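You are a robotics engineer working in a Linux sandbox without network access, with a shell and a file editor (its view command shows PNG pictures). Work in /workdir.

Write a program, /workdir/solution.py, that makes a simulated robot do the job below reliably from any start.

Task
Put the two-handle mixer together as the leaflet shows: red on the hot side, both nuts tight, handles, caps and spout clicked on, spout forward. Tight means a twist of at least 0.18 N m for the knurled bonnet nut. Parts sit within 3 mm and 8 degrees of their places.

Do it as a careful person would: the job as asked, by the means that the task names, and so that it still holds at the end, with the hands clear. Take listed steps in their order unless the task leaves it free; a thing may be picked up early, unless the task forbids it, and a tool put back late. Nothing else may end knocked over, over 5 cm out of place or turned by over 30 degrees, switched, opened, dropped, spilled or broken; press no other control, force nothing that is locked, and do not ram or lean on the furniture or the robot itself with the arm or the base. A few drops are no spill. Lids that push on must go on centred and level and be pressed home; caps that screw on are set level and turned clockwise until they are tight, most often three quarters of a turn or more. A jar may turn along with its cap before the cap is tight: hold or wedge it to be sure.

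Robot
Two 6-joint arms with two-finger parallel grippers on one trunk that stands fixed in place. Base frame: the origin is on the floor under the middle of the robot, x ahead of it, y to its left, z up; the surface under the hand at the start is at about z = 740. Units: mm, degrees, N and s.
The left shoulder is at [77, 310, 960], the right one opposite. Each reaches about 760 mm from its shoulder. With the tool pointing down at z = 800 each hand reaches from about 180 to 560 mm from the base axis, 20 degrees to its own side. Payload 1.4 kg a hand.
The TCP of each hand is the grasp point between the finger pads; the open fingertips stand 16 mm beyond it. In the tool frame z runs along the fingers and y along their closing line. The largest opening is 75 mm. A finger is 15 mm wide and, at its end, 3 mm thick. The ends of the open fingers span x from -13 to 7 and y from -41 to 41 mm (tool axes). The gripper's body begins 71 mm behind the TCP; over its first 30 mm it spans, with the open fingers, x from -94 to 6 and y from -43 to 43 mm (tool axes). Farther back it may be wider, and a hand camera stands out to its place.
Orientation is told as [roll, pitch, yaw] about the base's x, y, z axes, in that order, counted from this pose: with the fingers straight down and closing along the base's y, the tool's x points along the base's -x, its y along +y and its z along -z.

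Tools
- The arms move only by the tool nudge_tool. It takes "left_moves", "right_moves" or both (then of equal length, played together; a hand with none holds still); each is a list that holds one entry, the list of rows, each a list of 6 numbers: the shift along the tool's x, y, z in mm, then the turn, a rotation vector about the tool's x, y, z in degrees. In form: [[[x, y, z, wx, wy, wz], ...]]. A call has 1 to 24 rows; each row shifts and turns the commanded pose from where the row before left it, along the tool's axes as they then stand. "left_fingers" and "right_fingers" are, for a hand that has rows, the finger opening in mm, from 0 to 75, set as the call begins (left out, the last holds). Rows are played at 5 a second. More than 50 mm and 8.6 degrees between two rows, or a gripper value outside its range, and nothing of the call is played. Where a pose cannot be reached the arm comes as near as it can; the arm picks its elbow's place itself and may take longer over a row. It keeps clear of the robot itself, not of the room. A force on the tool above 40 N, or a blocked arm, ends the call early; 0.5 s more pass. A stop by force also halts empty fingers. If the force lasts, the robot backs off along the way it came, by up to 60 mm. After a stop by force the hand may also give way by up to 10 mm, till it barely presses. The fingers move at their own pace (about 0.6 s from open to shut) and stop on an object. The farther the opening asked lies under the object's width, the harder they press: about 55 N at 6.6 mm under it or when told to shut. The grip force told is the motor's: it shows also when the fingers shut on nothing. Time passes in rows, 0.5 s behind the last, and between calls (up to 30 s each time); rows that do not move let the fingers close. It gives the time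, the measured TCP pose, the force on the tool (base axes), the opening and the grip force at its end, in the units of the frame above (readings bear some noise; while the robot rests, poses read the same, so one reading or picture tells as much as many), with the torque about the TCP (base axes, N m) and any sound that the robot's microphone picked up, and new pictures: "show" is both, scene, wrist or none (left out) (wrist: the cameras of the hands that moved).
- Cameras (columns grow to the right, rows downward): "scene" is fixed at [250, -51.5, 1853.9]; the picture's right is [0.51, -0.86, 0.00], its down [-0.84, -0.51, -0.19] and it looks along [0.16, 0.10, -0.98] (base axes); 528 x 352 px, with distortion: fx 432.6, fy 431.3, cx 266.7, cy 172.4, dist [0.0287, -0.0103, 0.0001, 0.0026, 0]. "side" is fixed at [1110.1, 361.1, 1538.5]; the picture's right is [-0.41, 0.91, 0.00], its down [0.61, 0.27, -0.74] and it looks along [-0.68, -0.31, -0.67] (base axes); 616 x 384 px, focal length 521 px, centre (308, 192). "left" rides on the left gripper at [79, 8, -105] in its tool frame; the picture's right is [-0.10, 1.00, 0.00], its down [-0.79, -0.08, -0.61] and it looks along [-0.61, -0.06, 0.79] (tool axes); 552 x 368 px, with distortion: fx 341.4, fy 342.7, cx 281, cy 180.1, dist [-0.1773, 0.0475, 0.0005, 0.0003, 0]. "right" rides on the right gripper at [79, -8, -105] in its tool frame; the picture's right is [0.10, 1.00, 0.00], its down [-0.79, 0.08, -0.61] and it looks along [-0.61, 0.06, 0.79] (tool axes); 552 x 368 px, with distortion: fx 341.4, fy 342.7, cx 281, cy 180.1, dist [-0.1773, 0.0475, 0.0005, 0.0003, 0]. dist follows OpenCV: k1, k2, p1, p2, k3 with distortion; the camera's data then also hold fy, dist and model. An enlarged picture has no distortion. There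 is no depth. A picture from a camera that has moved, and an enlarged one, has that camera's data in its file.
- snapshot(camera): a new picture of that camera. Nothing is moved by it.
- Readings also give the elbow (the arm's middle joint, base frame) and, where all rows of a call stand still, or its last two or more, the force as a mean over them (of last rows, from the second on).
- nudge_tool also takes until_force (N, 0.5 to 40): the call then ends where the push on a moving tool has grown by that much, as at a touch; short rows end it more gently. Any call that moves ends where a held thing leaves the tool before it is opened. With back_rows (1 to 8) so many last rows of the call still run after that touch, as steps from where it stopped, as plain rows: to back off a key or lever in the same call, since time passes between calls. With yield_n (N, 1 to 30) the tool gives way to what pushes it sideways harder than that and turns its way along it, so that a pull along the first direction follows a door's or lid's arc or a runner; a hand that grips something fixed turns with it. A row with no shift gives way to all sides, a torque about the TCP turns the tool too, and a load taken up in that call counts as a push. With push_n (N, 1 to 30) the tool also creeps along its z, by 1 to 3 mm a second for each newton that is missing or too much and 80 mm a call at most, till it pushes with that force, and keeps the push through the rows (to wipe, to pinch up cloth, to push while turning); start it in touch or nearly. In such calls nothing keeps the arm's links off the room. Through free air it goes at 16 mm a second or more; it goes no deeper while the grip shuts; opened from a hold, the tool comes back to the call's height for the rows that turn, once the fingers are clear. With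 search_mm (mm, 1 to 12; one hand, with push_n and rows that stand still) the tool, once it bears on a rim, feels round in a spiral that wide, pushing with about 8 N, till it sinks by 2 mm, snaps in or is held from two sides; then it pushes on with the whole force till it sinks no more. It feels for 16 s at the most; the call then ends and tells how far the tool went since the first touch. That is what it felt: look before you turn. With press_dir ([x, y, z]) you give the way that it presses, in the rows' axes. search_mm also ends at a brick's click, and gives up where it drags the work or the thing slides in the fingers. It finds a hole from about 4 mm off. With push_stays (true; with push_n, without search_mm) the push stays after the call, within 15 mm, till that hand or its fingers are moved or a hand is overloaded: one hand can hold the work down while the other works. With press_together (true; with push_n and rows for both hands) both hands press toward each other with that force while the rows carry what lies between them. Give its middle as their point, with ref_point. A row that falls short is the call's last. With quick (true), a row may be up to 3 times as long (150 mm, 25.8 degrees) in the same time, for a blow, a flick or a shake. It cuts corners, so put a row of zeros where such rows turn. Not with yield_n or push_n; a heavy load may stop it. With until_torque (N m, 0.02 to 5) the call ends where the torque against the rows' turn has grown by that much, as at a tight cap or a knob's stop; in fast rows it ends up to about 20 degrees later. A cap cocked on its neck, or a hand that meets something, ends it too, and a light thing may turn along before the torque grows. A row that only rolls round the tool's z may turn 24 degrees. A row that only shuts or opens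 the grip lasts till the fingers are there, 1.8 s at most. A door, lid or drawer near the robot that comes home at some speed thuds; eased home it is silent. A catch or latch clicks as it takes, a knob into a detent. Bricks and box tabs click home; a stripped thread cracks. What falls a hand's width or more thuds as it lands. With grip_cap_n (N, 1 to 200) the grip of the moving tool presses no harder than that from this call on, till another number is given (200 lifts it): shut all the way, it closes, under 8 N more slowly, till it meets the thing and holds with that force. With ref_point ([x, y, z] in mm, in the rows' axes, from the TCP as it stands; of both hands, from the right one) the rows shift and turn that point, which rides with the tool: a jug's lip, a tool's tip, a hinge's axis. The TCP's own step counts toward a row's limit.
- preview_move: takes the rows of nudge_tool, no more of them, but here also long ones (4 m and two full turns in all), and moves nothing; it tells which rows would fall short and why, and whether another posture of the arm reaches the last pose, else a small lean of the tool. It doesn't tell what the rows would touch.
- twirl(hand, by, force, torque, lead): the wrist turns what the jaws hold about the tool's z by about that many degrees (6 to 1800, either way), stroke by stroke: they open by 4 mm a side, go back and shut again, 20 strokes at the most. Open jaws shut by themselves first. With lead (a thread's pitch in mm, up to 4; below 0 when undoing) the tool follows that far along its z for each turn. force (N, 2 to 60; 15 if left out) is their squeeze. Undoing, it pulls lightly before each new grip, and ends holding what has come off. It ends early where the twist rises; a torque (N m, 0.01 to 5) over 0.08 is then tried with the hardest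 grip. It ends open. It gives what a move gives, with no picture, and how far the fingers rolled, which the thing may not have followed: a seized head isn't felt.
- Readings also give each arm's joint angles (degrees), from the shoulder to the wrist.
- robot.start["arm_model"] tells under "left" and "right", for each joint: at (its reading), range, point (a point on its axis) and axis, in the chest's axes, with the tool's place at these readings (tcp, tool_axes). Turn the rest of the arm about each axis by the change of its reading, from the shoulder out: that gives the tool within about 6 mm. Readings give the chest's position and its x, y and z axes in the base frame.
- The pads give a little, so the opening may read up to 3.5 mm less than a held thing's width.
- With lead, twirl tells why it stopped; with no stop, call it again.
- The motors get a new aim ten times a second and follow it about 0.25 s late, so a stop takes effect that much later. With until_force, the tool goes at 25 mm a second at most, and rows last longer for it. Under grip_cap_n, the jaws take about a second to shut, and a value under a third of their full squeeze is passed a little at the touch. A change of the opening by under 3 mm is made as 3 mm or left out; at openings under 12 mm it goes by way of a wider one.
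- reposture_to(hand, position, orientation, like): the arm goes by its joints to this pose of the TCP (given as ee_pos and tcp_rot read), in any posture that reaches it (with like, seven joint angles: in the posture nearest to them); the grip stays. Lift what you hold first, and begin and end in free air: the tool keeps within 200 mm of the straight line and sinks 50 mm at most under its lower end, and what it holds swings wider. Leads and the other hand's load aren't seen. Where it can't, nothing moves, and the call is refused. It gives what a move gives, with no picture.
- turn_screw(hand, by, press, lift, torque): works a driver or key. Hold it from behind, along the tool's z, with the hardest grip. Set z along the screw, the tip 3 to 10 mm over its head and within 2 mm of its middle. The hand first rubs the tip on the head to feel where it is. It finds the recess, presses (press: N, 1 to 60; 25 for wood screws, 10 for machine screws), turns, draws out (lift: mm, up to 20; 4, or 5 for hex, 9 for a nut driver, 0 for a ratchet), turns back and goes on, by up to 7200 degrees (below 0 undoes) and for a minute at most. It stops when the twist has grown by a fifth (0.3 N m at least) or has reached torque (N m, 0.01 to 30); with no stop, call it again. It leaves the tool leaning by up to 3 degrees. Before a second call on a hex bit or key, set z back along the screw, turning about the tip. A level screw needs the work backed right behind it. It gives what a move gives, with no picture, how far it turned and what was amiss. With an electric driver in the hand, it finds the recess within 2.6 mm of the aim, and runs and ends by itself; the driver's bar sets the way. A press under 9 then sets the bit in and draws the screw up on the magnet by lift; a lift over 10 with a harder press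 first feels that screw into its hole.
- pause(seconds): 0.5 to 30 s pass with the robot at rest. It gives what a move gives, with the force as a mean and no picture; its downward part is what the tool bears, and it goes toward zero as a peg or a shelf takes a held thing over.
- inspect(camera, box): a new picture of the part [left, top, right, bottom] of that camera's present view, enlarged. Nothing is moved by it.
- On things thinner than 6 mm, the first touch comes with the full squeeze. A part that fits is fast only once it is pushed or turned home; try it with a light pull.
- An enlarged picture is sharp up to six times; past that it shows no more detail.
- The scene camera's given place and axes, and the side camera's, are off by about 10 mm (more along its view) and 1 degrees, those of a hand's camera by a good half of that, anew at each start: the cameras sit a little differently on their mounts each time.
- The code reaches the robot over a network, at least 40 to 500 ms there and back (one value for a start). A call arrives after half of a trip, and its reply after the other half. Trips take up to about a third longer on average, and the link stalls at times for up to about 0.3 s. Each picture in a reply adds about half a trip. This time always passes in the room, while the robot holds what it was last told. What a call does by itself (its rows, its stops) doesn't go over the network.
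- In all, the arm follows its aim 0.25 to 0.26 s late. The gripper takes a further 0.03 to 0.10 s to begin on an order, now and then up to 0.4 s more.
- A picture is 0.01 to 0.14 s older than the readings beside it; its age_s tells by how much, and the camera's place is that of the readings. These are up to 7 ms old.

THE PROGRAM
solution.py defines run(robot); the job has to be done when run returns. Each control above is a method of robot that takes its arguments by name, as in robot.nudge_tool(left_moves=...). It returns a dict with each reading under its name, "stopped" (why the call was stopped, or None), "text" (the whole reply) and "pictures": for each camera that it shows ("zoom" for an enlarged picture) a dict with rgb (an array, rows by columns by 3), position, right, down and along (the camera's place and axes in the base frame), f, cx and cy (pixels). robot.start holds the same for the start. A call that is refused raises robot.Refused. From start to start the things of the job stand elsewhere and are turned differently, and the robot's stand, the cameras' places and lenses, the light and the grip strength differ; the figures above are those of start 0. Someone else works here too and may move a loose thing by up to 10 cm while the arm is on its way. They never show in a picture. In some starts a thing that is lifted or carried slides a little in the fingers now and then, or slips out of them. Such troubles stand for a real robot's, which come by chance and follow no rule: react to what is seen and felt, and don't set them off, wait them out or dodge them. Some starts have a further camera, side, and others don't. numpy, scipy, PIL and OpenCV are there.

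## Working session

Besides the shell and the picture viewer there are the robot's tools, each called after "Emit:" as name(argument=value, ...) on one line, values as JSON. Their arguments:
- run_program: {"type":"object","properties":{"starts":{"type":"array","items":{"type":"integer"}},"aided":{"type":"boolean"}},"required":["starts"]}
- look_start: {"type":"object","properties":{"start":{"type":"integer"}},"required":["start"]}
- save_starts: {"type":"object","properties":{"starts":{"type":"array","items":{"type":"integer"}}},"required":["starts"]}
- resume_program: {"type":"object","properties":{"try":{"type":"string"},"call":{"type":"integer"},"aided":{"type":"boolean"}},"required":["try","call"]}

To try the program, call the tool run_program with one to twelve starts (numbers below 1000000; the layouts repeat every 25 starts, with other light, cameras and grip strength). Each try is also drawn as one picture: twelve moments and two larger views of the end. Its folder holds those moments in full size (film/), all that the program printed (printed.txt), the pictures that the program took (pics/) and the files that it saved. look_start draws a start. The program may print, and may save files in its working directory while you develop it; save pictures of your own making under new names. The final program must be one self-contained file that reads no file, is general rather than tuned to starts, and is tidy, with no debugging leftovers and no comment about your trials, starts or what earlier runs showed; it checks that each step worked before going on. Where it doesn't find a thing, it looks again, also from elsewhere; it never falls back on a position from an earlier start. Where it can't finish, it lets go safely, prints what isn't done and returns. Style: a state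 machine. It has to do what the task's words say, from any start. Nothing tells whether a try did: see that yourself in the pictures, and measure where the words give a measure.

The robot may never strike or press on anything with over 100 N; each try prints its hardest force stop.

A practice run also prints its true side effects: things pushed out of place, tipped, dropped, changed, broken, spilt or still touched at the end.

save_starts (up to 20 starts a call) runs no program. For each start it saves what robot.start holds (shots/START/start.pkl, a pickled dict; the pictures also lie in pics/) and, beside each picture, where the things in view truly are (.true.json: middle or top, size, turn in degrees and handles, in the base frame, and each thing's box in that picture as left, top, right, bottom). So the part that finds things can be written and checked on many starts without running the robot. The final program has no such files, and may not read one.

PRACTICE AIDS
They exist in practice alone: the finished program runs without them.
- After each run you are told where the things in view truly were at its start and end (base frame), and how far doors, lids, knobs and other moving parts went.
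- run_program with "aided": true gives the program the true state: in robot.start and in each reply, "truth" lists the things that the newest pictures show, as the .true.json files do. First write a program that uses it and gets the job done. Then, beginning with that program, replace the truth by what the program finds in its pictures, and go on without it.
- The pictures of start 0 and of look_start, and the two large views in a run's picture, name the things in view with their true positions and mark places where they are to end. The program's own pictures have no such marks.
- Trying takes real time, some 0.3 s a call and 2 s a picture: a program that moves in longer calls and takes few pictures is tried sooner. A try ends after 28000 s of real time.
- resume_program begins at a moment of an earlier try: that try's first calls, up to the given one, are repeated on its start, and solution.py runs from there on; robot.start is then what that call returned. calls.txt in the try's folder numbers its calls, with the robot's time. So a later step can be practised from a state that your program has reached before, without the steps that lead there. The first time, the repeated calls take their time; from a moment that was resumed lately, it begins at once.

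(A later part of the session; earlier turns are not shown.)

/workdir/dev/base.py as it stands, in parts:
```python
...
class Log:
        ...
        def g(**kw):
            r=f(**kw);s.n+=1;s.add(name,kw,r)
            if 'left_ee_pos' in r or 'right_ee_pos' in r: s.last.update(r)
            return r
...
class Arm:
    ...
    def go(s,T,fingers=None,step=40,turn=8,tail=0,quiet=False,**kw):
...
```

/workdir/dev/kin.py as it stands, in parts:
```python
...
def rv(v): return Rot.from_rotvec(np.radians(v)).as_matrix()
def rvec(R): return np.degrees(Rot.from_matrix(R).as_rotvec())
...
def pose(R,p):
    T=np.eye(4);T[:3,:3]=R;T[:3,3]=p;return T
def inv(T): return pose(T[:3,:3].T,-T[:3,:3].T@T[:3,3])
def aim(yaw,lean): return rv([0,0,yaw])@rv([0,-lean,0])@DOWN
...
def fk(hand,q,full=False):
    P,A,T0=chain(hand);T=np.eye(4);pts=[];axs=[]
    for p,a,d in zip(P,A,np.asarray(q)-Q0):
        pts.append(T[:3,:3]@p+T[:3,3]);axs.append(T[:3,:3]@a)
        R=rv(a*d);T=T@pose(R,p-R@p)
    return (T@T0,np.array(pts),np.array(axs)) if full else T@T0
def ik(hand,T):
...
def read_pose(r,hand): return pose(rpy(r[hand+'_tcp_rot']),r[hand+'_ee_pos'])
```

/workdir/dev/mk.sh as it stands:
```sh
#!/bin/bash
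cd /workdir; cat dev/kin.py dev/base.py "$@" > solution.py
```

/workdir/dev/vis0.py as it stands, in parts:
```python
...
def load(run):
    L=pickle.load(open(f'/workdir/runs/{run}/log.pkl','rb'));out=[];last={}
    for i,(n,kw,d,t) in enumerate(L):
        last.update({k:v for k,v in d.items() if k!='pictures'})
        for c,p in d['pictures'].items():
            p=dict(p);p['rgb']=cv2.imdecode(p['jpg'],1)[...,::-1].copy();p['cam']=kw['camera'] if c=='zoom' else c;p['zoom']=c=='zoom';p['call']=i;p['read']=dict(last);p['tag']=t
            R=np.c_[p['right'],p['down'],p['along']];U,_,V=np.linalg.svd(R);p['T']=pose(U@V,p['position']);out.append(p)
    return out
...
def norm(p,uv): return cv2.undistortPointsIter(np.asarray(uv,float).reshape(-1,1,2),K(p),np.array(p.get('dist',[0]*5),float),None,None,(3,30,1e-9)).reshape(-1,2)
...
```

View /workdir/tmp/a.png

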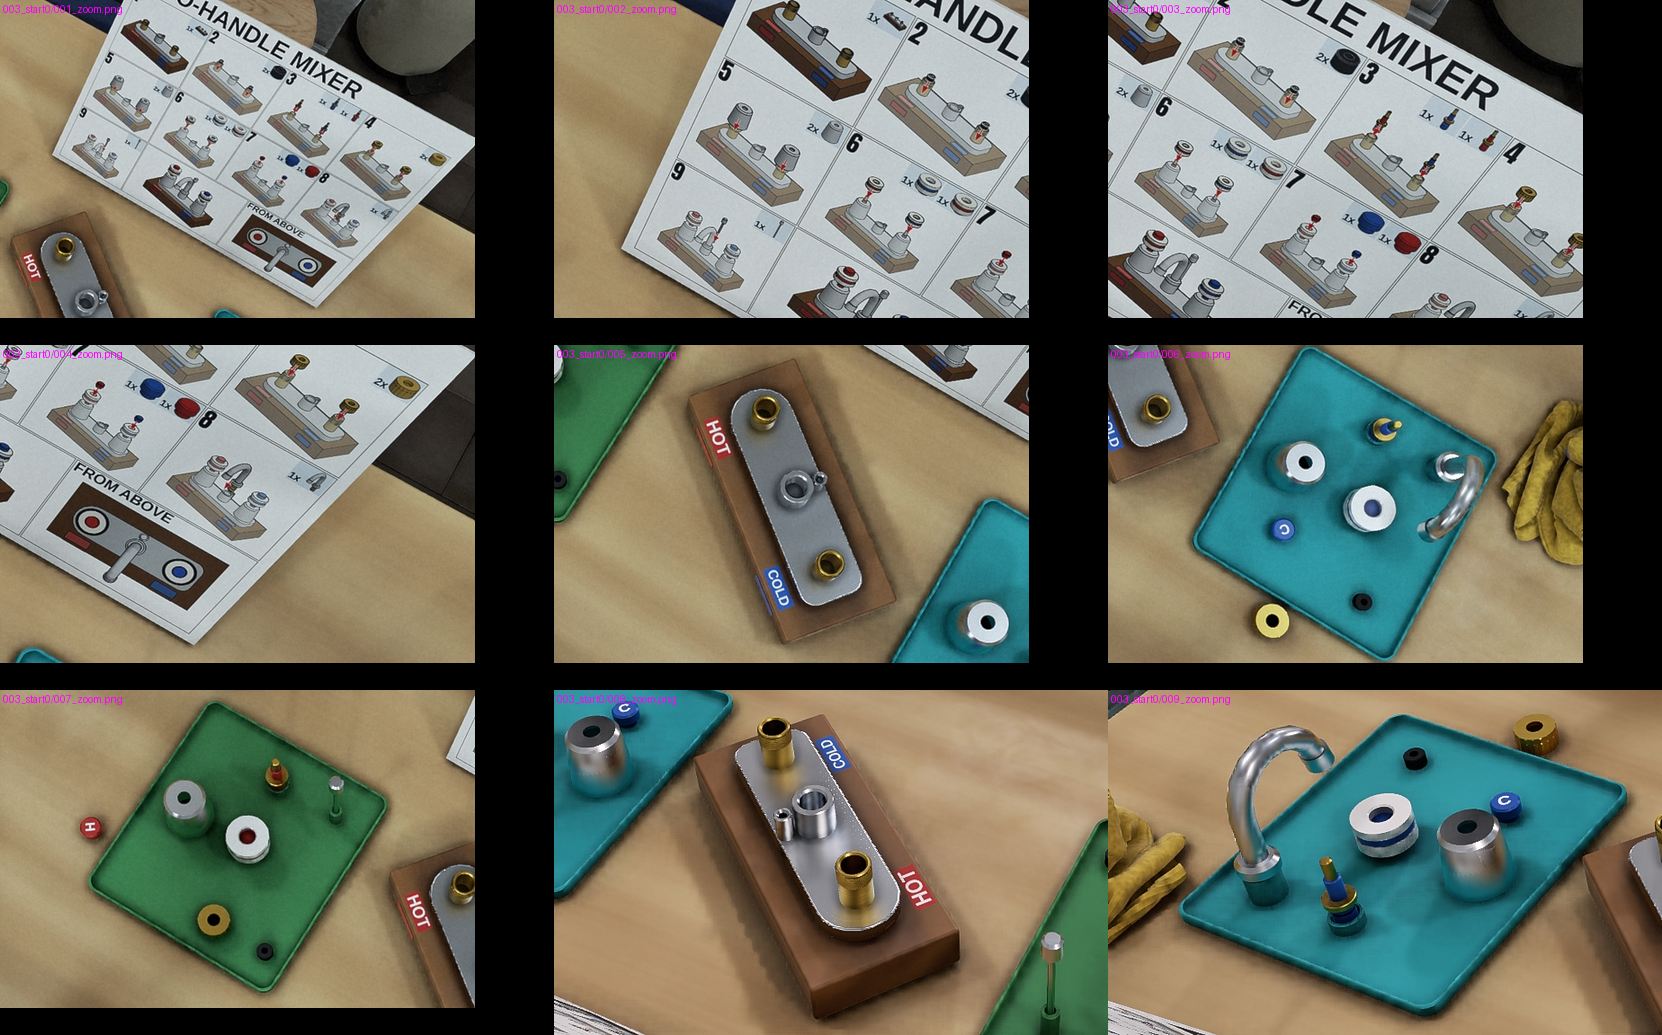

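View /workdir/tmp/b.png

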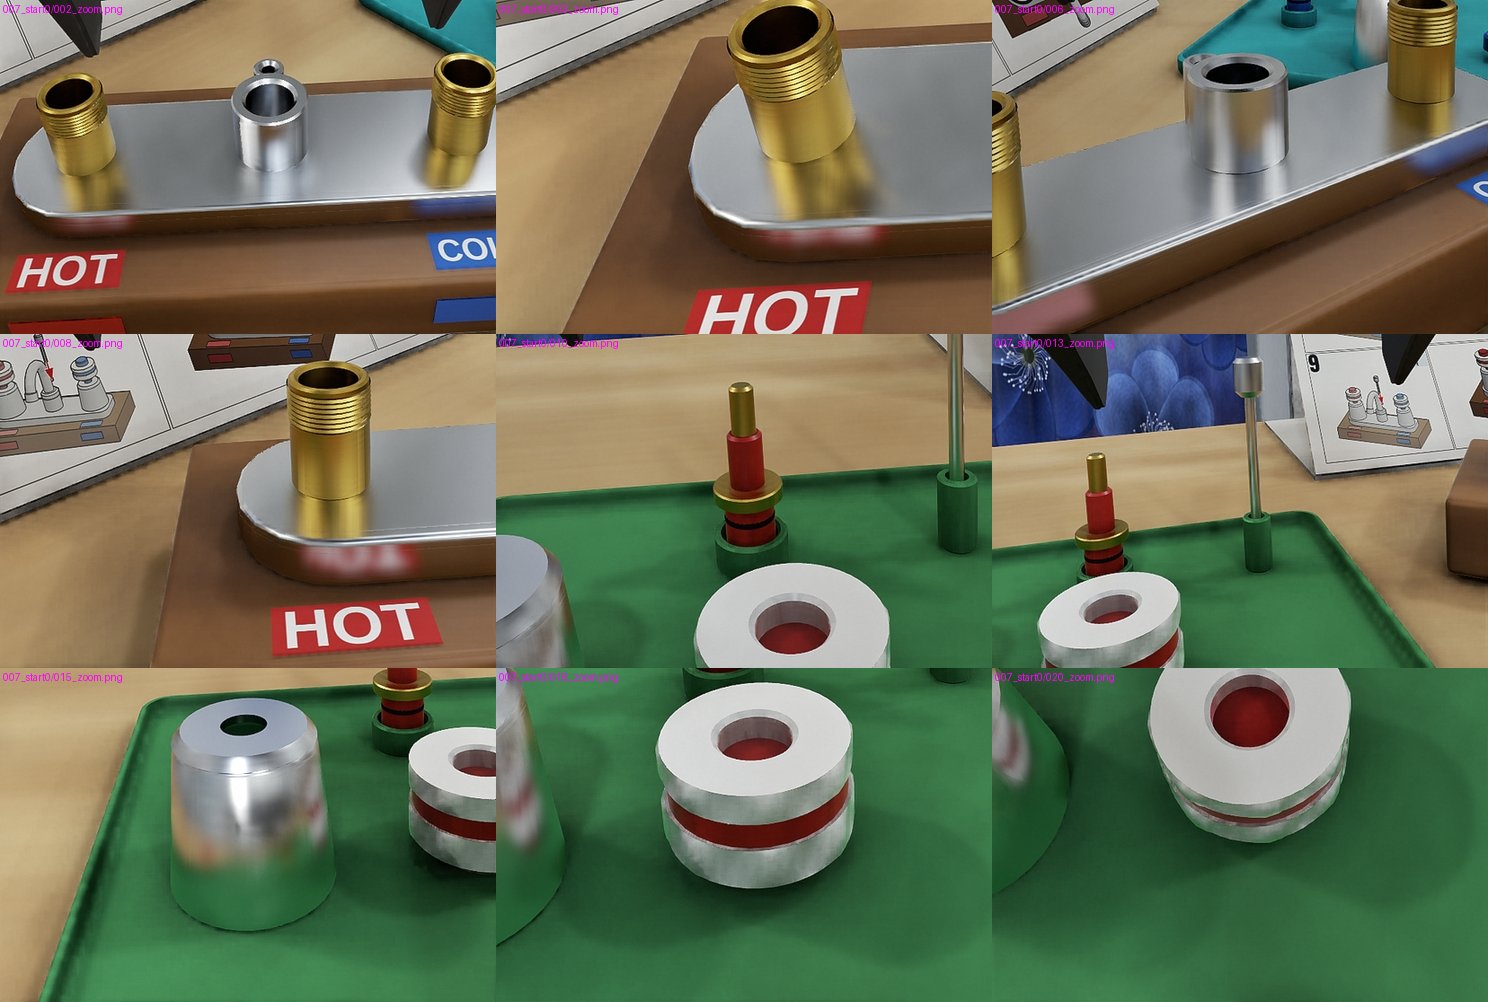

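```bash
cd /workdir; cat > dev/cal0.py <<'EOF'
CAL={'left':np.array([0.055,-0.031,-0.233,1.66,1.086,2.686, 0,0.044,0.148,0.552,1.086,0.005, -2.016,-4.766,0.656,-0.353,0.132,0.055, 10.945,-0.745,4.095]),
'right':np.array([0.556,-0.698,-0.782,0.972,1.317,-4.762, 0,0.064,0.222,0.349,1.121,0.044, -6.34,1.905,0.271,0.392,-0.011,-0.01, 8.292,2.251,-2.705])}
def grav(h,q):
    T,pts,axs=fk(h,q,True)
    com=[(pts[1]+pts[2])/2,(pts[2]+pts[3])/2,pts[3],pts[4],T[:3,3]-100*T[:3,2]-40*T[:3,0]];m=[1.4,1.0,.45,.4,.7]
    return np.array([sum(axs[j]@np.cross(com[k]-pts[j],[0,0,-9.81*m[k]]) for k in range(max(j-1,0),5))/1000 for j in range(6)])
def true_of(h,T):
    a=CAL[h];q=ik(h,T)[0]
    return pose(np.eye(3),a[18:21])@fk(h,q+a[:6]+a[6:12]*grav(h,q))
def read_for(h,W):
    T=W.copy()
    for i in range(4): T=T@inv(true_of(h,T))@W
    return T
def sh(x=0,y=0,z=0): return pose(np.eye(3),[x,y,z])
class TArm(Arm):
    @property
    def W(s): return true_of(s.h,s.T)
    def to(s,W,**kw): s.goal=W;return s.go(read_for(s.h,W),**kw)
    def say(s,T,r):
        h=s.h;l=s.R.last;W=s.W;g=getattr(s,'goal',W)
        extra=[x for x in r['text'].split('\n') if any(k in x.lower() for k in ('sound','click','thud','crack','heard','felt','sank'))]
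        print(s.R.n,h[0],'t',l['clock'],'W',W[:3,3].round(1),'e',(W[:3,3]-g[:3,3]).round(1),rvec(W[:3,:3]@g[:3,:3].T).round(1),'F',l.get(h+'_mean force',l[h+'_contact_force']) if h+'_mean force' in r else l[h+'_contact_force'],'M',l[h+'_wrist_torque'],'gap',l[h+'_finger_gap'],l[h+'_gripper_force'],r['stopped'] or '',*extra)
    def fine(s,W,n=5,tol=.5,gain=1.,**kw):
        s.goal=W;T=read_for(s.h,W)
        for i in range(n):
            e=T[:3,3]-s.T[:3,3];w=rvec(T[:3,:3]@s.T[:3,:3].T)
            if np.linalg.norm(e)<tol: break
            s.go(pose(rv(w*gain)@s.cmd[:3,:3],s.cmd[:3,3]+gain*e),**kw)
EOF
cat > dev/e5.py <<'EOF'
def main(R):
    A=TArm(R,'left');B=TArm(R,'right')
    W=pose(aim(20,25),[500,-150,880])
    B.to(W)
    for i in range(3): B.go(B.cmd)
    r=R.pause(seconds=2);B.say(B.cmd,r)
    print('steps')
    for i in range(8): B.go(sh(x=.7)@B.cmd)
    for i in range(8): B.go(sh(x=-.7)@B.cmd)
    for i in range(8): B.go(sh(y=.7)@B.cmd)
    for i in range(8): B.go(sh(y=-.7)@B.cmd)
    for i in range(8): B.go(sh(z=-.7)@B.cmd)
    for i in range(8): B.go(sh(z=.7)@B.cmd)
    print(R.last['text'])
EOF
dev/mk.sh dev/cal0.py dev/e5.py
```

```text
(no output)
```

Emit:
run_program(starts=[0])

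```text
start 0: the program ran to its end; ended at 50 s after 53 calls; force stops 0; side effects: none; picture: runs/009_start0/film.png
truly, at the start (base frame, mm): faucet body middle [537.0, -52.0, 783.0], turned -128.0 degrees; rubber seat middle [442.0, 146.0, 749.0], turned -10.0 degrees; hot cartridge middle [600.0, 230.0, 775.0], turned -90.0 degrees; cover bell middle [525.0, 290.0, 768.0], turned -90.0 degrees; rubber seat middle [445.0, -380.0, 749.0], turned -90.0 degrees; cold cartridge middle [600.0, -315.0, 775.0], turned -90.0 degrees; cover bell middle [525.0, -260.0, 768.0], turned -90.0 degrees; drain lift rod middle [600.0, 160.0, 794.0], turned -90.0 degrees; knurled bonnet nut middle [441.0, 205.0, 752.0], turned 18.0 degrees; red banded handle middle [529.0, 220.0, 759.0], turned 28.0 degrees; hot index cap middle [459.0, 366.0, 748.0], turned 37.0 degrees; knurled bonnet nut middle [383.0, -313.0, 748.0], turned 151.0 degrees; blue banded handle middle [525.0, -340.0, 759.0], turned -90.0 degrees; cold index cap middle [465.0, -280.0, 752.0], turned 140.0 degrees; faucet spout middle [564.0, -385.0, 801.0], turned -90.0 degrees; faucet fittings tray middle [525.0, -320.0, 754.0], turned -90.0 degrees
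truly, at the end (base frame, mm): faucet body middle [537.0, -52.0, 783.0], turned -128.0 degrees; rubber seat middle [442.0, 146.0, 749.0], turned -10.0 degrees; hot cartridge middle [600.0, 230.0, 775.0], turned -90.0 degrees; cover bell middle [525.0, 290.0, 768.0], turned -90.0 degrees; rubber seat middle [445.0, -380.0, 749.0], turned -90.0 degrees; cold cartridge middle [600.0, -315.0, 775.0], turned -90.0 degrees; cover bell middle [525.0, -260.0, 768.0], turned -90.0 degrees; drain lift rod middle [600.0, 160.0, 794.0], turned -90.0 degrees; knurled bonnet nut middle [441.0, 205.0, 752.0], turned 18.0 degrees; red banded handle middle [529.0, 220.0, 759.0], turned 28.0 degrees; hot index cap middle [459.0, 366.0, 748.0], turned 37.0 degrees; knurled bonnet nut middle [383.0, -313.0, 748.0], turned 151.0 degrees; blue banded handle middle [525.0, -340.0, 759.0], turned -90.0 degrees; cold index cap middle [465.0, -280.0, 752.0], turned 140.0 degrees; faucet spout middle [564.0, -385.0, 801.0], turned -90.0 degrees; faucet fittings tray middle [525.0, -320.0, 754.0], turned -90.0 degrees
-148.2  876.6] e [-1.5  1.8 -3.4] [0.  0.4 0.1] F [2.0, 0.5, 0.1] M [-0.05, 0.05, -0.01] gap 75.1 0.0 
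41 r t 39.8 W [ 498.4 -148.3  876.1] e [-1.6  1.7 -3.9] [0.  0.4 0.2] F [2.6, 1.8, 1.0] M [0.01, 0.09, -0.01] gap 75.1 0.1 
42 r t 40.6 W [ 498.4 -148.3  876.2] e [-1.6  1.7 -3.8] [0.  0.4 0.1] F [1.4, 1.3, 0.7] M [-0.03, 0.05, -0.01] gap 75.1 0.1 
43 r t 41.5 W [ 498.4 -148.2  876.3] e [-1.6  1.8 -3.7] [0.  0.4 0.2] F [-0.5, -1.0, -2.5] M [0.03, -0.03, 0.04] gap 75.1 0.1 
44 r t 42.3 W [ 498.7 -148.5  876. ] e [-1.3  1.5 -4. ] [0.  0.3 0.1] F [1.4, 1.1, 0.6] M [0.01, 0.05, -0.02] gap 75.1 0.0 
45 r t 43.2 W [ 499.4 -148.9  875.6] e [-0.6  1.1 -4.4] [0.1 0.2 0.1] F [0.3, 1.0, 0.7] M [-0.01, 0.06, -0.04] gap 75.1 0.0 
46 r t 44.1 W [ 499.4 -148.9  875.6] e [-0.6  1.1 -4.4] [0.1 0.2 0.1] F [1.6, -0.1, 0.6] M [0.02, 0.04, -0.04] gap 75.1 0.1 
47 r t 44.9 W [ 499.4 -148.9  875.7] e [-0.6  1.1 -4.3] [0.1 0.2 0.1] F [-0.3, 0.0, 0.4] M [0.05, -0.04, -0.02] gap 75.1 0.0 
48 r t 45.8 W [ 499.7 -148.6  876.1] e [-0.3  1.4 -3.9] [0.1 0.2 0.1] F [-2.0, 0.8, -0.7] M [0.02, -0.05, -0.01] gap 75.1 0.1 
49 r t 46.7 W [ 499.5 -148.8  876.4] e [-0.5  1.2 -3.6] [0.1 0.2 0.1] F [-1.1, 0.2, -0.9] M [0.01, 0.0, -0.03] gap 75.1 0.1 
50 r t 47.5 W [ 499.7 -149.7  876.1] e [-0.3  0.3 -3.9] [0.1 0.2 0.1] F [-2.4, -0.7, -1.8] M [0.01, -0.04, -0.03] gap 75.1 0.0 
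51 r t 48.4 W [ 499.2 -149.2  876.2] e [-0.8  0.8 -3.8] [-0.   0.3  0.2] F [-1.3, 0.4, -0.3] M [0.05, -0.02, 0.0] gap 75.1 0.0 
52 r t 49.3 W [ 498.8 -149.6  876.2] e [-1.2  0.4 -3.8] [-0.1  0.4  0.2] F [-1.3, 0.3, -1.5] M [0.0, -0.05, 0.02] gap 75.1 0.0 
53 r t 50.2 W [ 498.5 -149.5  876.5] e [-1.5  0.5 -3.5] [-0.1  0.5  0.2] F [0.4, -0.4, -0.4] M [0.01, -0.01, 0.0] gap 75.1 0.2 
clock: 50.2
left_ee_pos: [271.6, 449.9, 1025.9]
left_tcp_rot: [0.9, -0.2, 0.1]
left_contact_force: [-0.1, 0.0, 0.3]
left_wrist_torque: [-0.01, -0.01, -0.01]
left_finger_gap: 75.1
left_gripper_force: 0.1
left_joint angles: [-30.0, 5.4, 0.0, 88.4, 85.5, 90.6, -29.9]
left_elbow: [99.1, 322.9, 1223.0]
right_ee_pos: [495.8, -146.6, 882.3]
right_tcp_rot: [3.7, -25.8, 14.3]
right_contact_force: [0.4, -0.4, -0.4]
right_wrist_torque: [0.01, -0.01, 0.0]
right_finger_gap: 75.1
right_gripper_force: 0.2
right_joint angles: [18.4, 30.4, 0.0, 89.5, 34.0, 88.1, 3.7]
right_elbow: [206.0, -251.9, 1188.2]
right joints allow a turn about the tool's z of: [110.0, -120.0]
chest position: [0.2, 0.1, 960.0]
chest axes: [[1.0, 0.0, 0.0], [0.0, 1.0, 0.0], [0.0, 0.0, 1.0]]
```

```bash
cd /workdir; head -58 runs/009_start0/printed.txt | cut -c1-110
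```

```text
1 r t 2.9 W [ 496.8 -150.9  879.6] e [-3.2 -0.9 -0.4] [0.1 0.2 0.3] F [-7.7, -4.9, -0.7] M [0.03, -0.08, 0.05]
2 r t 3.8 W [ 496.9 -151.   879.7] e [-3.1 -1.  -0.3] [0.1 0.2 0.3] F [-2.67, -0.99, -0.45] M [0.03, 0.0, 0.03
3 r t 4.6 W [ 496.9 -151.   879.8] e [-3.1 -1.  -0.2] [0.1 0.2 0.3] F [-2.66, -1.26, -0.24] M [0.02, -0.02, 0.
4 r t 5.5 W [ 496.9 -151.   879.8] e [-3.1 -1.  -0.2] [0.1 0.2 0.3] F [-2.83, -0.63, -0.32] M [-0.01, 0.01, -0
5 r t 8.2 W [ 497.  -150.9  879.8] e [-3.  -0.9 -0.2] [0.1 0.1 0.3] F [-2.8, -1.17, -0.34] M [0.02, -0.04, 0.0
steps
6 r t 9.0 W [ 498.3 -150.9  879.7] e [-1.7 -0.9 -0.3] [0.1 0.1 0.2] F [-2.9, -0.6, -1.1] M [0.03, -0.03, 0.04]
7 r t 9.9 W [ 500.3 -150.6  879.3] e [ 0.3 -0.6 -0.7] [0.1 0.1 0.2] F [-2.9, -1.9, 0.4] M [0.01, 0.0, 0.02] ga
8 r t 10.8 W [ 500.3 -150.6  879.4] e [ 0.3 -0.6 -0.6] [0.1 0.1 0.2] F [-2.6, -0.5, -0.6] M [0.05, 0.0, 0.02] 
9 r t 11.6 W [ 502.4 -150.4  880.5] e [ 2.4 -0.4  0.5] [ 0.1 -0.   0.1] F [-6.3, -1.7, 0.0] M [0.05, -0.11, -0
10 r t 12.5 W [ 503.5 -150.2  880.8] e [ 3.5 -0.2  0.8] [ 0.1 -0.   0.1] F [-2.9, 0.1, -0.2] M [-0.01, -0.05, 
11 r t 13.3 W [ 503.5 -150.2  880.8] e [ 3.5 -0.2  0.8] [ 0.1 -0.   0.1] F [-2.1, -0.5, -0.6] M [0.0, 0.0, 0.0
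12 r t 14.4 W [ 504.3 -149.8  880.3] e [4.3 0.2 0.3] [ 0.1 -0.   0.1] F [-2.3, -0.7, -0.9] M [0.02, -0.03, -0.
13 r t 15.2 W [ 505.4 -149.7  880.4] e [5.4 0.3 0.4] [ 0.1 -0.   0.1] F [-2.5, -1.7, -0.8] M [0.03, -0.01, -0.
14 r t 16.1 W [ 505.2 -149.3  880.5] e [5.2 0.7 0.5] [ 0.1 -0.   0.2] F [-2.4, -1.2, -0.7] M [0.02, -0.04, -0.
15 r t 17.0 W [ 505.1 -149.2  880.6] e [5.1 0.8 0.6] [ 0.1 -0.   0.2] F [-0.3, 0.1, -0.1] M [0.02, -0.03, 0.01
16 r t 17.8 W [ 504.7 -149.6  880.4] e [4.7 0.4 0.4] [0.1 0.1 0.2] F [2.7, 0.3, -0.1] M [0.0, 0.02, 0.01] gap 
17 r t 18.7 W [ 504.7 -149.6  880.2] e [4.7 0.4 0.2] [0.1 0.1 0.2] F [2.1, 0.5, -0.1] M [0.03, 0.01, 0.02] gap
18 r t 19.6 W [ 502.5 -149.5  878.4] e [ 2.5  0.5 -1.6] [0.  0.3 0.2] F [1.2, 1.4, -0.1] M [-0.04, 0.0, 0.0] g
19 r t 20.5 W [ 501.5 -150.   877.2] e [ 1.5 -0.  -2.8] [-0.   0.5  0.2] F [2.9, 0.4, 0.9] M [0.03, 0.01, 0.0]
20 r t 21.5 W [ 501.  -151.4  878.1] e [ 1.  -1.4 -1.9] [0.  0.4 0.1] F [10.0, 4.0, 0.3] M [-0.02, 0.1, -0.04]
21 r t 22.4 W [ 500.4 -150.   877.8] e [ 0.4 -0.  -2.2] [-0.   0.5  0.2] F [2.9, 1.1, -0.8] M [0.04, 0.03, 0.0
22 r t 23.3 W [ 500.4 -150.   877.7] e [ 0.4 -0.  -2.3] [-0.   0.5  0.2] F [2.8, 1.2, 0.9] M [0.0, 0.0, 0.03] 
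23 r t 24.2 W [ 500.2 -149.6  878. ] e [ 0.2  0.4 -2. ] [-0.   0.5  0.3] F [-0.9, 0.2, -1.2] M [0.0, 0.0, 0.01
24 r t 25.0 W [ 500.2 -149.8  877.9] e [ 0.2  0.2 -2.1] [-0.   0.5  0.2] F [0.7, -0.3, -0.6] M [-0.02, -0.01, 
25 r t 25.9 W [ 500.1 -149.2  877.9] e [ 0.1  0.8 -2.1] [-0.   0.5  0.2] F [-0.8, -0.3, -1.3] M [0.04, 0.0, 0.
26 r t 26.8 W [ 499.6 -148.   877.8] e [-0.4  2.  -2.2] [-0.   0.5  0.2] F [-1.3, -1.2, -0.5] M [0.02, 0.0, 0.
27 r t 27.6 W [ 500.6 -146.   879.4] e [ 0.6  4.  -0.6] [0.1 0.3 0.3] F [-2.0, -1.5, -0.2] M [0.05, -0.06, 0.0
28 r t 28.5 W [ 501.1 -144.9  880. ] e [ 1.1  5.1 -0. ] [0.2 0.2 0.3] F [-2.7, -1.4, -1.1] M [0.04, 0.0, 0.03]
29 r t 29.4 W [ 501.  -144.3  880.2] e [1.  5.7 0.2] [0.2 0.2 0.3] F [-1.6, -1.4, -0.1] M [0.01, -0.01, 0.02] 
30 r t 30.2 W [ 501.  -144.5  880.3] e [1.  5.5 0.3] [0.2 0.2 0.3] F [-0.5, -0.4, 0.5] M [0.03, 0.03, 0.05] ga
31 r t 31.1 W [ 501.3 -146.1  879.6] e [ 1.3  3.9 -0.4] [0.1 0.3 0.2] F [-7.9, -3.0, -0.9] M [0.06, -0.06, -0.
32 r t 32.0 W [ 500.7 -145.6  879.5] e [ 0.7  4.4 -0.5] [0.1 0.3 0.2] F [1.8, 1.3, 0.2] M [0.04, -0.01, 0.0] g
33 r t 32.9 W [ 500.  -145.4  878.6] e [ 0.   4.6 -1.4] [0.1 0.4 0.3] F [1.3, 1.1, 0.3] M [0.02, 0.0, 0.02] ga
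34 r t 33.7 W [ 499.8 -146.3  878.6] e [-0.2  3.7 -1.4] [0.1 0.4 0.2] F [1.7, 1.0, -1.0] M [0.0, 0.02, -0.01] 
35 r t 34.6 W [ 499.7 -146.3  878.5] e [-0.3  3.7 -1.5] [0.1 0.4 0.2] F [3.2, 1.2, -0.2] M [0.02, -0.01, 0.01]
36 r t 35.5 W [ 498.8 -147.4  877.2] e [-1.2  2.6 -2.8] [-0.   0.6  0.1] F [2.7, 1.1, 0.7] M [0.0, 0.02, -0.02
37 r t 36.3 W [ 498.4 -148.7  877.3] e [-1.6  1.3 -2.7] [-0.   0.6  0.1] F [-1.5, -0.3, -0.1] M [0.0, 0.01, -0
38 r t 37.2 W [ 498.  -148.5  877.4] e [-2.   1.5 -2.6] [-0.   0.6  0.1] F [2.4, 1.4, -0.1] M [0.01, 0.05, 0.0
39 r t 38.0 W [ 498.7 -148.8  877.4] e [-1.3  1.2 -2.6] [0.  0.4 0.1] F [4.7, 1.5, 1.7] M [-0.02, 0.04, -0.03]
40 r t 38.9 W [ 498.5 -148.2  876.6] e [-1.5  1.8 -3.4] [0.  0.4 0.1] F [2.0, 0.5, 0.1] M [-0.05, 0.05, -0.01]
41 r t 39.8 W [ 498.4 -148.3  876.1] e [-1.6  1.7 -3.9] [0.  0.4 0.2] F [2.6, 1.8, 1.0] M [0.01, 0.09, -0.01] 
42 r t 40.6 W [ 498.4 -148.3  876.2] e [-1.6  1.7 -3.8] [0.  0.4 0.1] F [1.4, 1.3, 0.7] M [-0.03, 0.05, -0.01]
43 r t 41.5 W [ 498.4 -148.2  876.3] e [-1.6  1.8 -3.7] [0.  0.4 0.2] F [-0.5, -1.0, -2.5] M [0.03, -0.03, 0.0
44 r t 42.3 W [ 498.7 -148.5  876. ] e [-1.3  1.5 -4. ] [0.  0.3 0.1] F [1.4, 1.1, 0.6] M [0.01, 0.05, -0.02] 
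45 r t 43.2 W [ 499.4 -148.9  875.6] e [-0.6  1.1 -4.4] [0.1 0.2 0.1] F [0.3, 1.0, 0.7] M [-0.01, 0.06, -0.04]
46 r t 44.1 W [ 499.4 -148.9  875.6] e [-0.6  1.1 -4.4] [0.1 0.2 0.1] F [1.6, -0.1, 0.6] M [0.02, 0.04, -0.04]
47 r t 44.9 W [ 499.4 -148.9  875.7] e [-0.6  1.1 -4.3] [0.1 0.2 0.1] F [-0.3, 0.0, 0.4] M [0.05, -0.04, -0.02
48 r t 45.8 W [ 499.7 -148.6  876.1] e [-0.3  1.4 -3.9] [0.1 0.2 0.1] F [-2.0, 0.8, -0.7] M [0.02, -0.05, -0.0
49 r t 46.7 W [ 499.5 -148.8  876.4] e [-0.5  1.2 -3.6] [0.1 0.2 0.1] F [-1.1, 0.2, -0.9] M [0.01, 0.0, -0.03]
50 r t 47.5 W [ 499.7 -149.7  876.1] e [-0.3  0.3 -3.9] [0.1 0.2 0.1] F [-2.4, -0.7, -1.8] M [0.01, -0.04, -0.
51 r t 48.4 W [ 499.2 -149.2  876.2] e [-0.8  0.8 -3.8] [-0.   0.3  0.2] F [-1.3, 0.4, -0.3] M [0.05, -0.02, 0
52 r t 49.3 W [ 498.8 -149.6  876.2] e [-1.2  0.4 -3.8] [-0.1  0.4  0.2] F [-1.3, 0.3, -1.5] M [0.0, -0.05, 0.
53 r t 50.2 W [ 498.5 -149.5  876.5] e [-1.5  0.5 -3.5] [-0.1  0.5  0.2] F [0.4, -0.4, -0.4] M [0.01, -0.01, 0
clock: 50.2
left_ee_pos: [271.6, 449.9, 1025.9]
left_tcp_rot: [0.9, -0.2, 0.1]
left_contact_force: [-0.1, 0.0, 0.3]
```

```bash
cd /workdir; cat > dev/e6.py <<'EOF'
def main(R):
    A=TArm(R,'left');B=TArm(R,'right')
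    Rr=aim(-38,33);c=np.array([537,-52,809.])
    A.to(pose(Rr,c+[-60,50,100]),fingers=50)
    A.to(pose(Rr,c+[0,0,35]))
    A.to(pose(Rr,c),step=10);A.fine(pose(Rr,c),n=2)
    A.go(A.cmd,fingers=0,tail=4,show='both')
    for i in range(3):
        A.go(sh(x=-10)@A.cmd,step=4,tail=2)
    P=pose(np.eye(3),c+[-30,0,0])
    for i in range(4):
        A.go(P@pose(rv([0,0,10]),[0,0,0])@inv(P)@A.cmd,turn=3,tail=2)
    for i in range(4):
        A.go(sh(x=-12)@A.cmd,step=4,tail=2)
    A.go(A.cmd,fingers=50,tail=3,show='both')
    A.go(sh(z=80)@A.cmd,show='both')
EOF
dev/mk.sh dev/cal0.py dev/e6.py
```

```text
(no output)
```

Emit:
run_program(starts=[0])

```text
start 0: the program ran to its end; ended at 33 s after 19 calls; force stops 0; side effects: none; picture: runs/010_start0/film.png
truly, at the start (base frame, mm): faucet body middle [537.0, -52.0, 783.0], turned -128.0 degrees; rubber seat middle [442.0, 146.0, 749.0], turned -10.0 degrees; hot cartridge middle [600.0, 230.0, 775.0], turned -90.0 degrees; cover bell middle [525.0, 290.0, 768.0], turned -90.0 degrees; rubber seat middle [445.0, -380.0, 749.0], turned -90.0 degrees; cold cartridge middle [600.0, -315.0, 775.0], turned -90.0 degrees; cover bell middle [525.0, -260.0, 768.0], turned -90.0 degrees; drain lift rod middle [600.0, 160.0, 794.0], turned -90.0 degrees; knurled bonnet nut middle [441.0, 205.0, 752.0], turned 18.0 degrees; red banded handle middle [529.0, 220.0, 759.0], turned 28.0 degrees; hot index cap middle [459.0, 366.0, 748.0], turned 37.0 degrees; knurled bonnet nut middle [383.0, -313.0, 748.0], turned 151.0 degrees; blue banded handle middle [525.0, -340.0, 759.0], turned -90.0 degrees; cold index cap middle [465.0, -280.0, 752.0], turned 140.0 degrees; faucet spout middle [564.0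, -385.0, 801.0], turned -90.0 degrees; faucet fittings tray middle [525.0, -320.0, 754.0], turned -90.0 degrees
truly, at the end (base frame, mm): faucet body middle [500.0, -42.0, 783.0], turned -108.0 degrees; rubber seat middle [442.0, 146.0, 749.0], turned -10.0 degrees; hot cartridge middle [600.0, 230.0, 775.0], turned -90.0 degrees; cover bell middle [525.0, 290.0, 768.0], turned -90.0 degrees; rubber seat middle [445.0, -380.0, 749.0], turned -90.0 degrees; cold cartridge middle [600.0, -315.0, 775.0], turned -90.0 degrees; cover bell middle [525.0, -260.0, 768.0], turned -90.0 degrees; drain lift rod middle [600.0, 160.0, 794.0], turned -90.0 degrees; knurled bonnet nut middle [441.0, 205.0, 752.0], turned 18.0 degrees; red banded handle middle [529.0, 220.0, 759.0], turned 28.0 degrees; hot index cap middle [459.0, 366.0, 748.0], turned 37.0 degrees; knurled bonnet nut middle [383.0, -313.0, 748.0], turned 151.0 degrees; blue banded handle middle [525.0, -340.0, 759.0], turned -90.0 degrees; cold index cap middle [465.0, -280.0, 752.0], turned 140.0 degrees; faucet spout middle [564.0, -385.0, 801.0], turned -90.0 degrees; faucet fittings tray middle [525.0, -320.0, 754.0], turned -90.0 degrees
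1 l t 3.3 W [477.4   0.7 909.7] e [0.4 2.7 0.7] [-0.   0.   0.3] F [-7.8, 5.5, -2.7] M [-0.07, -0.01, 0.04] gap 50.0 0.1 
2 l t 4.6 W [537.2 -51.1 846. ] e [0.2 0.9 2. ] [-0.4 -0.5  0. ] F [-10.7, 8.3, -0.6] M [-0.05, -0.08, -0.04] gap 50.0 0.0 
3 l t 6.1 W [537.5 -51.1 813.6] e [0.5 0.9 4.6] [-0.2 -0.3  0. ] F [0.5, -0.1, 0.5] M [0.05, 0.0, -0.07] gap 50.0 0.0 
4 l t 7.0 W [536.9 -51.1 808.8] e [-0.1  0.9 -0.2] [ 0.  -0.2  0.1] F [-5.2, 4.7, 1.2] M [0.04, 0.07, -0.03] gap 50.0 0.0 
5 l t 7.9 W [537.7 -52.9 808.9] e [ 0.7 -0.9 -0.1] [-0.   0.2  0. ] F [-2.9, 2.8, 0.6] M [-0.03, -0.05, -0.03] gap 50.0 0.0 
6 l t 9.8 W [537.8 -53.9 808.9] e [ 0.8 -1.9 -0.1] [-0.1  0.3 -0.1] F [-3.7, 3.22, 0.74] M [-0.14, -0.05, -0.03] gap 29.7 55.1 
7 l t 11.6 W [537.  -54.6 809.2] e [-0.  -2.6  0.2] [-1.1 -1.  -0.1] F [9.0, -4.72, -0.08] M [-0.17, 0.2, -0.18] gap 29.7 55.4 
8 l t 13.3 W [536.  -54.7 809.5] e [-1.  -2.7  0.5] [-1.9 -2.5  0.1] F [10.97, -4.08, -0.22] M [-0.36, 0.27, -0.34] gap 29.7 55.2 
9 l t 15.2 W [532.9 -53.5 809.5] e [-4.1 -1.5  0.5] [-2.2 -3.3  1.5] F [10.48, -3.52, 0.16] M [-0.4, 0.26, -0.19] gap 29.7 55.3 
10 l t 17.1 W [529.1 -50.8 809.7] e [-7.9  1.2  0.7] [-1.4 -2.7 11.1] F [-1.12, 5.86, -0.38] M [-0.41, 0.09, -0.2] gap 29.7 54.7 
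11 l t 18.9 W [525.2 -48.8 809.8] e [-11.8   3.2   0.8] [-1.1 -2.  20.5] F [0.52, 5.25, -0.12] M [-0.66, 0.06, -0.38] gap 28.9 54.5 
12 l t 20.8 W [516.4 -46.4 809.5] e [-20.6   5.6   0.5] [ 1.   0.4 29.2] F [-6.95, 12.46, 0.79] M [-0.89, 0.17, -0.56] gap 29.4 55.2 
13 l t 22.7 W [509.9 -45.9 810. ] e [-27.1   6.1   1. ] [ 2.5  1.3 37.1] F [-1.67, 5.89, 2.15] M [-0.9, 0.28, -0.74] gap 29.7 54.9 
14 l t 24.5 W [509.  -46.4 810.4] e [-28.    5.6   1.4] [ 2.  -1.  38.6] F [8.56, -2.78, 0.7] M [-0.43, 0.27, -0.54] gap 30.0 55.2 
15 l t 26.4 W [507.4 -46.2 810.6] e [-29.6   5.8   1.6] [ 0.4 -3.2 39.7] F [8.34, -2.11, 0.1] M [-0.44, 0.12, -0.5] gap 29.7 55.0 
16 l t 28.1 W [503.2 -46.2 811. ] e [-33.8   5.8   2. ] [-0.7 -4.3 41.4] F [10.04, -2.7, -0.65] M [-0.3, 0.07, -0.32] gap 29.7 54.4 
17 l t 30.0 W [496.  -45.7 811.1] e [-41.    6.3   2.1] [-1.6 -5.7 42.7] F [11.51, -4.15, -1.59] M [-0.31, -0.06, -0.11] gap 29.7 55.2 
18 l t 31.6 W [483.2 -48.1 810.6] e [-53.8   3.9   1.6] [ 0.1 -4.4 41.6] F [5.17, -2.12, -0.5] M [-0.08, -0.17, 0.06] gap 49.4 0.0 
19 l t 33.2 W [468.2 -51.3 884.9] e [-68.8   0.7  75.9] [ 2.2 -2.4 40. ] F [-7.3, 9.3, -2.5] M [-0.02, -0.14, 0.01] gap 49.7 0.0
```

```bash
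cd /workdir; cat > dev/stiff.py <<'EOF'
import sys,pickle;sys.path.insert(0,'/workdir/dev')
from kin import *
np.set_printoptions(precision=2,suppress=True,linewidth=170)
L=pickle.load(open(f'/workdir/runs/{sys.argv[1]}/log.pkl','rb'));h=sys.argv[2]
cmd=read_pose(L[0][2],h)
for i,(n,kw,d,t) in enumerate(L[1:],1):
    if h+'_moves' not in kw: continue
    for r in kw[h+'_moves'][0]: cmd=cmd@pose(rv(r[3:]),r[:3])
    T=read_pose(d,h);q=ik(h,T)[0];qc=ik(h,cmd)[0];_,p,a=fk(h,q,True)
    F=np.array(d.get(h+'_mean force',d[h+'_contact_force']));M=np.array(d[h+'_wrist_torque'])
    tau=np.array([a[j]@(np.cross(T[:3,3]-p[j],F)/1000+M) for j in range(6)])
    print(i,'dq',qc-q,'tau',-tau,'k',(-tau/np.radians(qc-q)).round())
EOF
python3 dev/stiff.py 010_start0 left; python3 dev/stiff.py 009_start0 right | head -30
```

```text
1 dq [ 0.29  0.32 -0.35  0.01  0.05 -0.03] tau [-0.06 -1.7  -3.45 -2.34  0.05 -0.1 ] k [  -12.  -301.   558. -9478.    64.   197.]
2 dq [ 0.09  0.87 -1.41  1.12  0.03  0.03] tau [ 0.08 -1.68 -3.58 -2.93 -0.01  0.01] k [  47. -111.  145. -150.  -13.   15.]
3 dq [ 0.1   0.8  -0.62  0.21  0.02  0.05] tau [ 0.06  0.32  0.28  0.12 -0.03  0.09] k [ 35.  23. -26.  35. -72. 105.]
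4 dq [ 0.12  1.07 -1.24  0.66 -0.12  0.05] tau [ 0.34 -0.39 -1.63 -1.49 -0.07  0.02] k [ 160.  -21.   75. -129.   33.   29.]
5 dq [ 0.12  0.62 -0.34  0.1  -0.06 -0.04] tau [ 0.26 -0.17 -0.85 -0.76 -0.06  0.04] k [ 126.  -15.  142. -450.   64.  -51.]
6 dq [ 0.1   0.4   0.08 -0.12  0.13 -0.06] tau [ 0.17 -0.15 -0.98 -0.87  0.04 -0.02] k [  96.  -21. -675.  414.   15.   19.]
7 dq [ 0.62 -0.22  0.68  1.5   0.39  0.37] tau [0.83 1.32 2.77 2.11 0.02 0.09] k [  77. -350.  234.   81.    3.   13.]
8 dq [ 1.15 -0.62  0.74  3.55  0.45  0.8 ] tau [ 1.69  1.46  3.18  2.37 -0.01  0.16] k [  85. -136.  246.   38.   -1.   11.]
9 dq [ 1.5  -1.2   1.47  4.12 -0.36  0.08] tau [ 1.93  1.61  3.19  2.27 -0.11  0.01] k [ 74. -77. 124.  32.  17.   8.]
10 dq [ 1.39 -0.53  0.67  3.13 -0.33  0.33] tau [ 2.14 -0.67 -1.29 -0.83 -0.26  0.1 ] k [  88.   73. -110.  -15.   44.   18.]
11 dq [ 1.41  0.33 -0.55  2.67  0.47  0.47] tau [ 2.24 -0.11 -0.54 -0.28 -0.09  0.13] k [ 91. -20.  56.  -6. -11.  16.]
12 dq [ 1.28  0.27  0.6  -1.31  1.97  0.96] tau [ 2.64 -1.04 -3.14 -2.5  -0.06  0.42] k [ 118. -221. -301.  110.   -2.   25.]
13 dq [ 1.    0.94 -0.23 -2.17  3.29  2.44] tau [ 1.3   0.83 -0.36 -0.64  0.41  0.39] k [74. 50. 87. 17.  7.  9.]
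14 dq [ 1.12 -0.19  1.33 -1.18  1.14  1.93] tau [1.25 1.65 2.64 2.01 0.21 0.08] k [  64. -486.  113.  -98.   11.    3.]
15 dq [ 1.49 -0.16  0.37  2.05 -0.21  1.75] tau [1.51 1.35 2.45 1.9  0.09 0.04] k [  58. -479.  374.   53.  -23.    1.]
16 dq [ 1.83 -0.7   0.95  3.   -1.23  0.73] tau [ 2.04  1.11  2.66  2.12 -0.17 -0.06] k [ 64. -91. 161.  40.   8.  -5.]
17 dq [ 1.94 -0.67  0.31  4.57 -2.47 -0.1 ] tau [ 2.16  1.    3.13  2.55 -0.25 -0.32] k [ 64. -85. 578.  32.   6. 177.]
18 dq [ 0.92 -0.39  0.38  2.08 -2.08 -0.25] tau [ 1.01  0.65  1.59  1.28 -0.29 -0.2 ] k [ 63. -96. 240.  35.   8.  45.]
19 dq [-0.16 -0.45  0.15 -0.38 -1.01 -0.31] tau [ 1.15 -2.01 -3.63 -2.74 -0.39  0.38] k [ -407.   257. -1409.   414.    22.   -71.]
1 dq [ 0.05  0.5  -0.83  0.11  0.29  0.27] tau [ 0.91 -0.88 -2.82 -2.04 -0.32  0.16] k [  968.  -100.   195. -1090.   -64.    34.]
2 dq [ 0.07  0.5  -0.79  0.08  0.29  0.28] tau [-0.01 -0.4  -0.99 -0.69  0.03  0.03] k [  -5.  -46.   72. -501.    6.    5.]
3 dq [ 0.07  0.5  -0.78  0.06  0.29  0.28] tau [ 0.11 -0.3  -0.94 -0.68 -0.03  0.04] k [  92.  -34.   69. -664.   -5.    9.]
4 dq [ 0.07  0.5  -0.78  0.06  0.29  0.28] tau [-0.15 -0.37 -0.99 -0.71  0.05 -0.01] k [-119.  -42.   73. -698.    9.   -3.]
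6 dq [ 0.08  0.43 -0.72  0.18  0.25  0.2 ] tau [-0.22 -0.67 -1.2  -0.73  0.09  0.02] k [-164.  -88.   95. -237.   22.    6.]
7 dq [ 0.1   0.22 -0.49  0.26  0.25  0.23] tau [ 0.37 -0.07 -0.89 -0.75 -0.12  0.06] k [ 206.  -19.  104. -170.  -27.   14.]
8 dq [ 0.07  0.37 -0.7   0.32  0.24  0.2 ] tau [-0.2  -0.45 -0.97 -0.64  0.11 -0.01] k [-153.  -70.   79. -117.   27.   -3.]
9 dq [ 0.1   0.22 -0.23  0.1   0.2   0.14] tau [-0.19 -0.36 -1.84 -1.41  0.08 -0.02] k [-116.  -95.  451. -772.   24.  -10.]
10 dq [ 0.09  0.14 -0.04 -0.01  0.19  0.13] tau [-0.49 -0.24 -0.84 -0.61  0.15 -0.03] k [-323. -102. 1130. 3995.   45.  -12.]
11 dq [ 0.06  0.28 -0.27  0.07  0.18  0.1 ] tau [-0.12 -0.43 -0.83 -0.55  0.04  0.02] k [-119.  -86.  178. -428.   13.    9.]
12 dq [ 0.01  0.21 -0.27  0.15  0.16  0.06] tau [-0.03 -0.55 -0.97 -0.59  0.01 -0.01] k [-167. -152.  207. -225.    5.   -7.]
13 dq [ 0.02  0.13 -0.1   0.06  0.16  0.06] tau [ 0.38 -0.55 -1.1  -0.72 -0.12  0.02] k [1444. -248.  634. -684.  -41.   22.]
14 dq [-0.01 -0.    0.13 -0.04  0.2   0.13] tau [ 0.19 -0.46 -0.97 -0.63 -0.07 -0.  ] k [-1656. 40098.  -442.   925.   -20.    -2.]
15 dq [ 0.01 -0.13  0.34 -0.13  0.2   0.15] tau [-0.1  -0.03 -0.07 -0.03  0.04 -0.  ] k [-1062.    13.   -12.    14.    13.    -1.]
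16 dq [ 0.07 -0.25  0.53 -0.29  0.24  0.2 ] tau [ 0.27  0.13  0.75  0.6  -0.09  0.03] k [ 220.  -30.   81. -119.  -22.    7.]
17 dq [ 0.1  -0.41  0.72 -0.33  0.25  0.23] tau [ 0.08  0.11  0.61  0.5  -0.    0.01] k [ 46. -16.  49. -87.  -0.   2.]
18 dq [ 0.03 -0.47  0.44 -0.29  0.24  0.16] tau [-0.43  0.06  0.43  0.35  0.12 -0.03] k [-744.   -8.   56.  -70.   28.  -10.]
19 dq [ 0.09 -0.61  0.41 -0.32  0.28  0.2 ] tau [ 0.27  0.62  1.15  0.74 -0.06  0.  ] k [ 172.  -58.  159. -133.  -13.    1.]
20 dq [ 0.26 -0.42  0.3  -0.3   0.3   0.27] tau [-0.2   0.85  3.25  2.44  0.07 -0.09] k [ -43. -116.  620. -470.   14.  -20.]
21 dq [ 0.1  -0.64  0.59 -0.47  0.28  0.21] tau [-0.06 -0.13  0.68  0.66  0.06 -0.01] k [-33.  12.  66. -80.  12.  -3.]
22 dq [ 0.19 -0.6   0.51 -0.43  0.32  0.29] tau [-0.13  0.63  1.2   0.77  0.05  0.01] k [ -38.  -61.  136. -104.    9.    2.]
23 dq [ 0.23 -0.52  0.46 -0.46  0.38  0.42] tau [-0.24 -0.59 -0.61 -0.27  0.08 -0.01] k [-59.  65. -76.  33.  11.  -1.]
24 dq [ 0.34 -0.46  0.34 -0.4   0.39  0.42] tau [ 0.21 -0.22 -0.01  0.1  -0.1   0.06] k [ 36.  27.  -1. -14. -14.   8.]
25 dq [ 0.33 -0.44  0.31 -0.39  0.38  0.42] tau [-0.04 -0.63 -0.65 -0.27  0.04  0.04] k [  -7.   82. -119.   40.    6.    5.]
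26 dq [ 0.25 -0.38  0.19 -0.33  0.35  0.34] tau [ 0.28 -0.34 -0.64 -0.41 -0.08  0.06] k [  66.   52. -194.   71.  -14.   11.]
27 dq [ 0.15 -0.32  0.41 -0.3   0.39  0.27] tau [ 0.34 -0.19 -0.71 -0.5  -0.1   0.03] k [127.  35. -97.  94. -14.   6.]
28 dq [ 0.12 -0.33  0.55 -0.32  0.37  0.24] tau [ 0.16 -0.7  -1.23 -0.77 -0.03  0.04] k [  73.  121. -129.  136.   -4.    9.]
29 dq [ 0.13 -0.29  0.53 -0.35  0.37  0.25] tau [ 0.34 -0.18 -0.61 -0.46 -0.11  0.06] k [148.  35. -65.  75. -17.  13.]
30 dq [ 0.07 -0.32  0.6  -0.39  0.34  0.19] tau [ 0.05  0.16 -0.04 -0.13  0.03  0.04] k [ 39. -29.  -4.  19.   4.  11.]
31 dq [ 0.19 -0.44  0.65 -0.42  0.36  0.21] tau [ 0.15 -0.95 -2.75 -1.97 -0.03 -0.04] k [  45.  124. -242.  271.   -4.  -12.]
```

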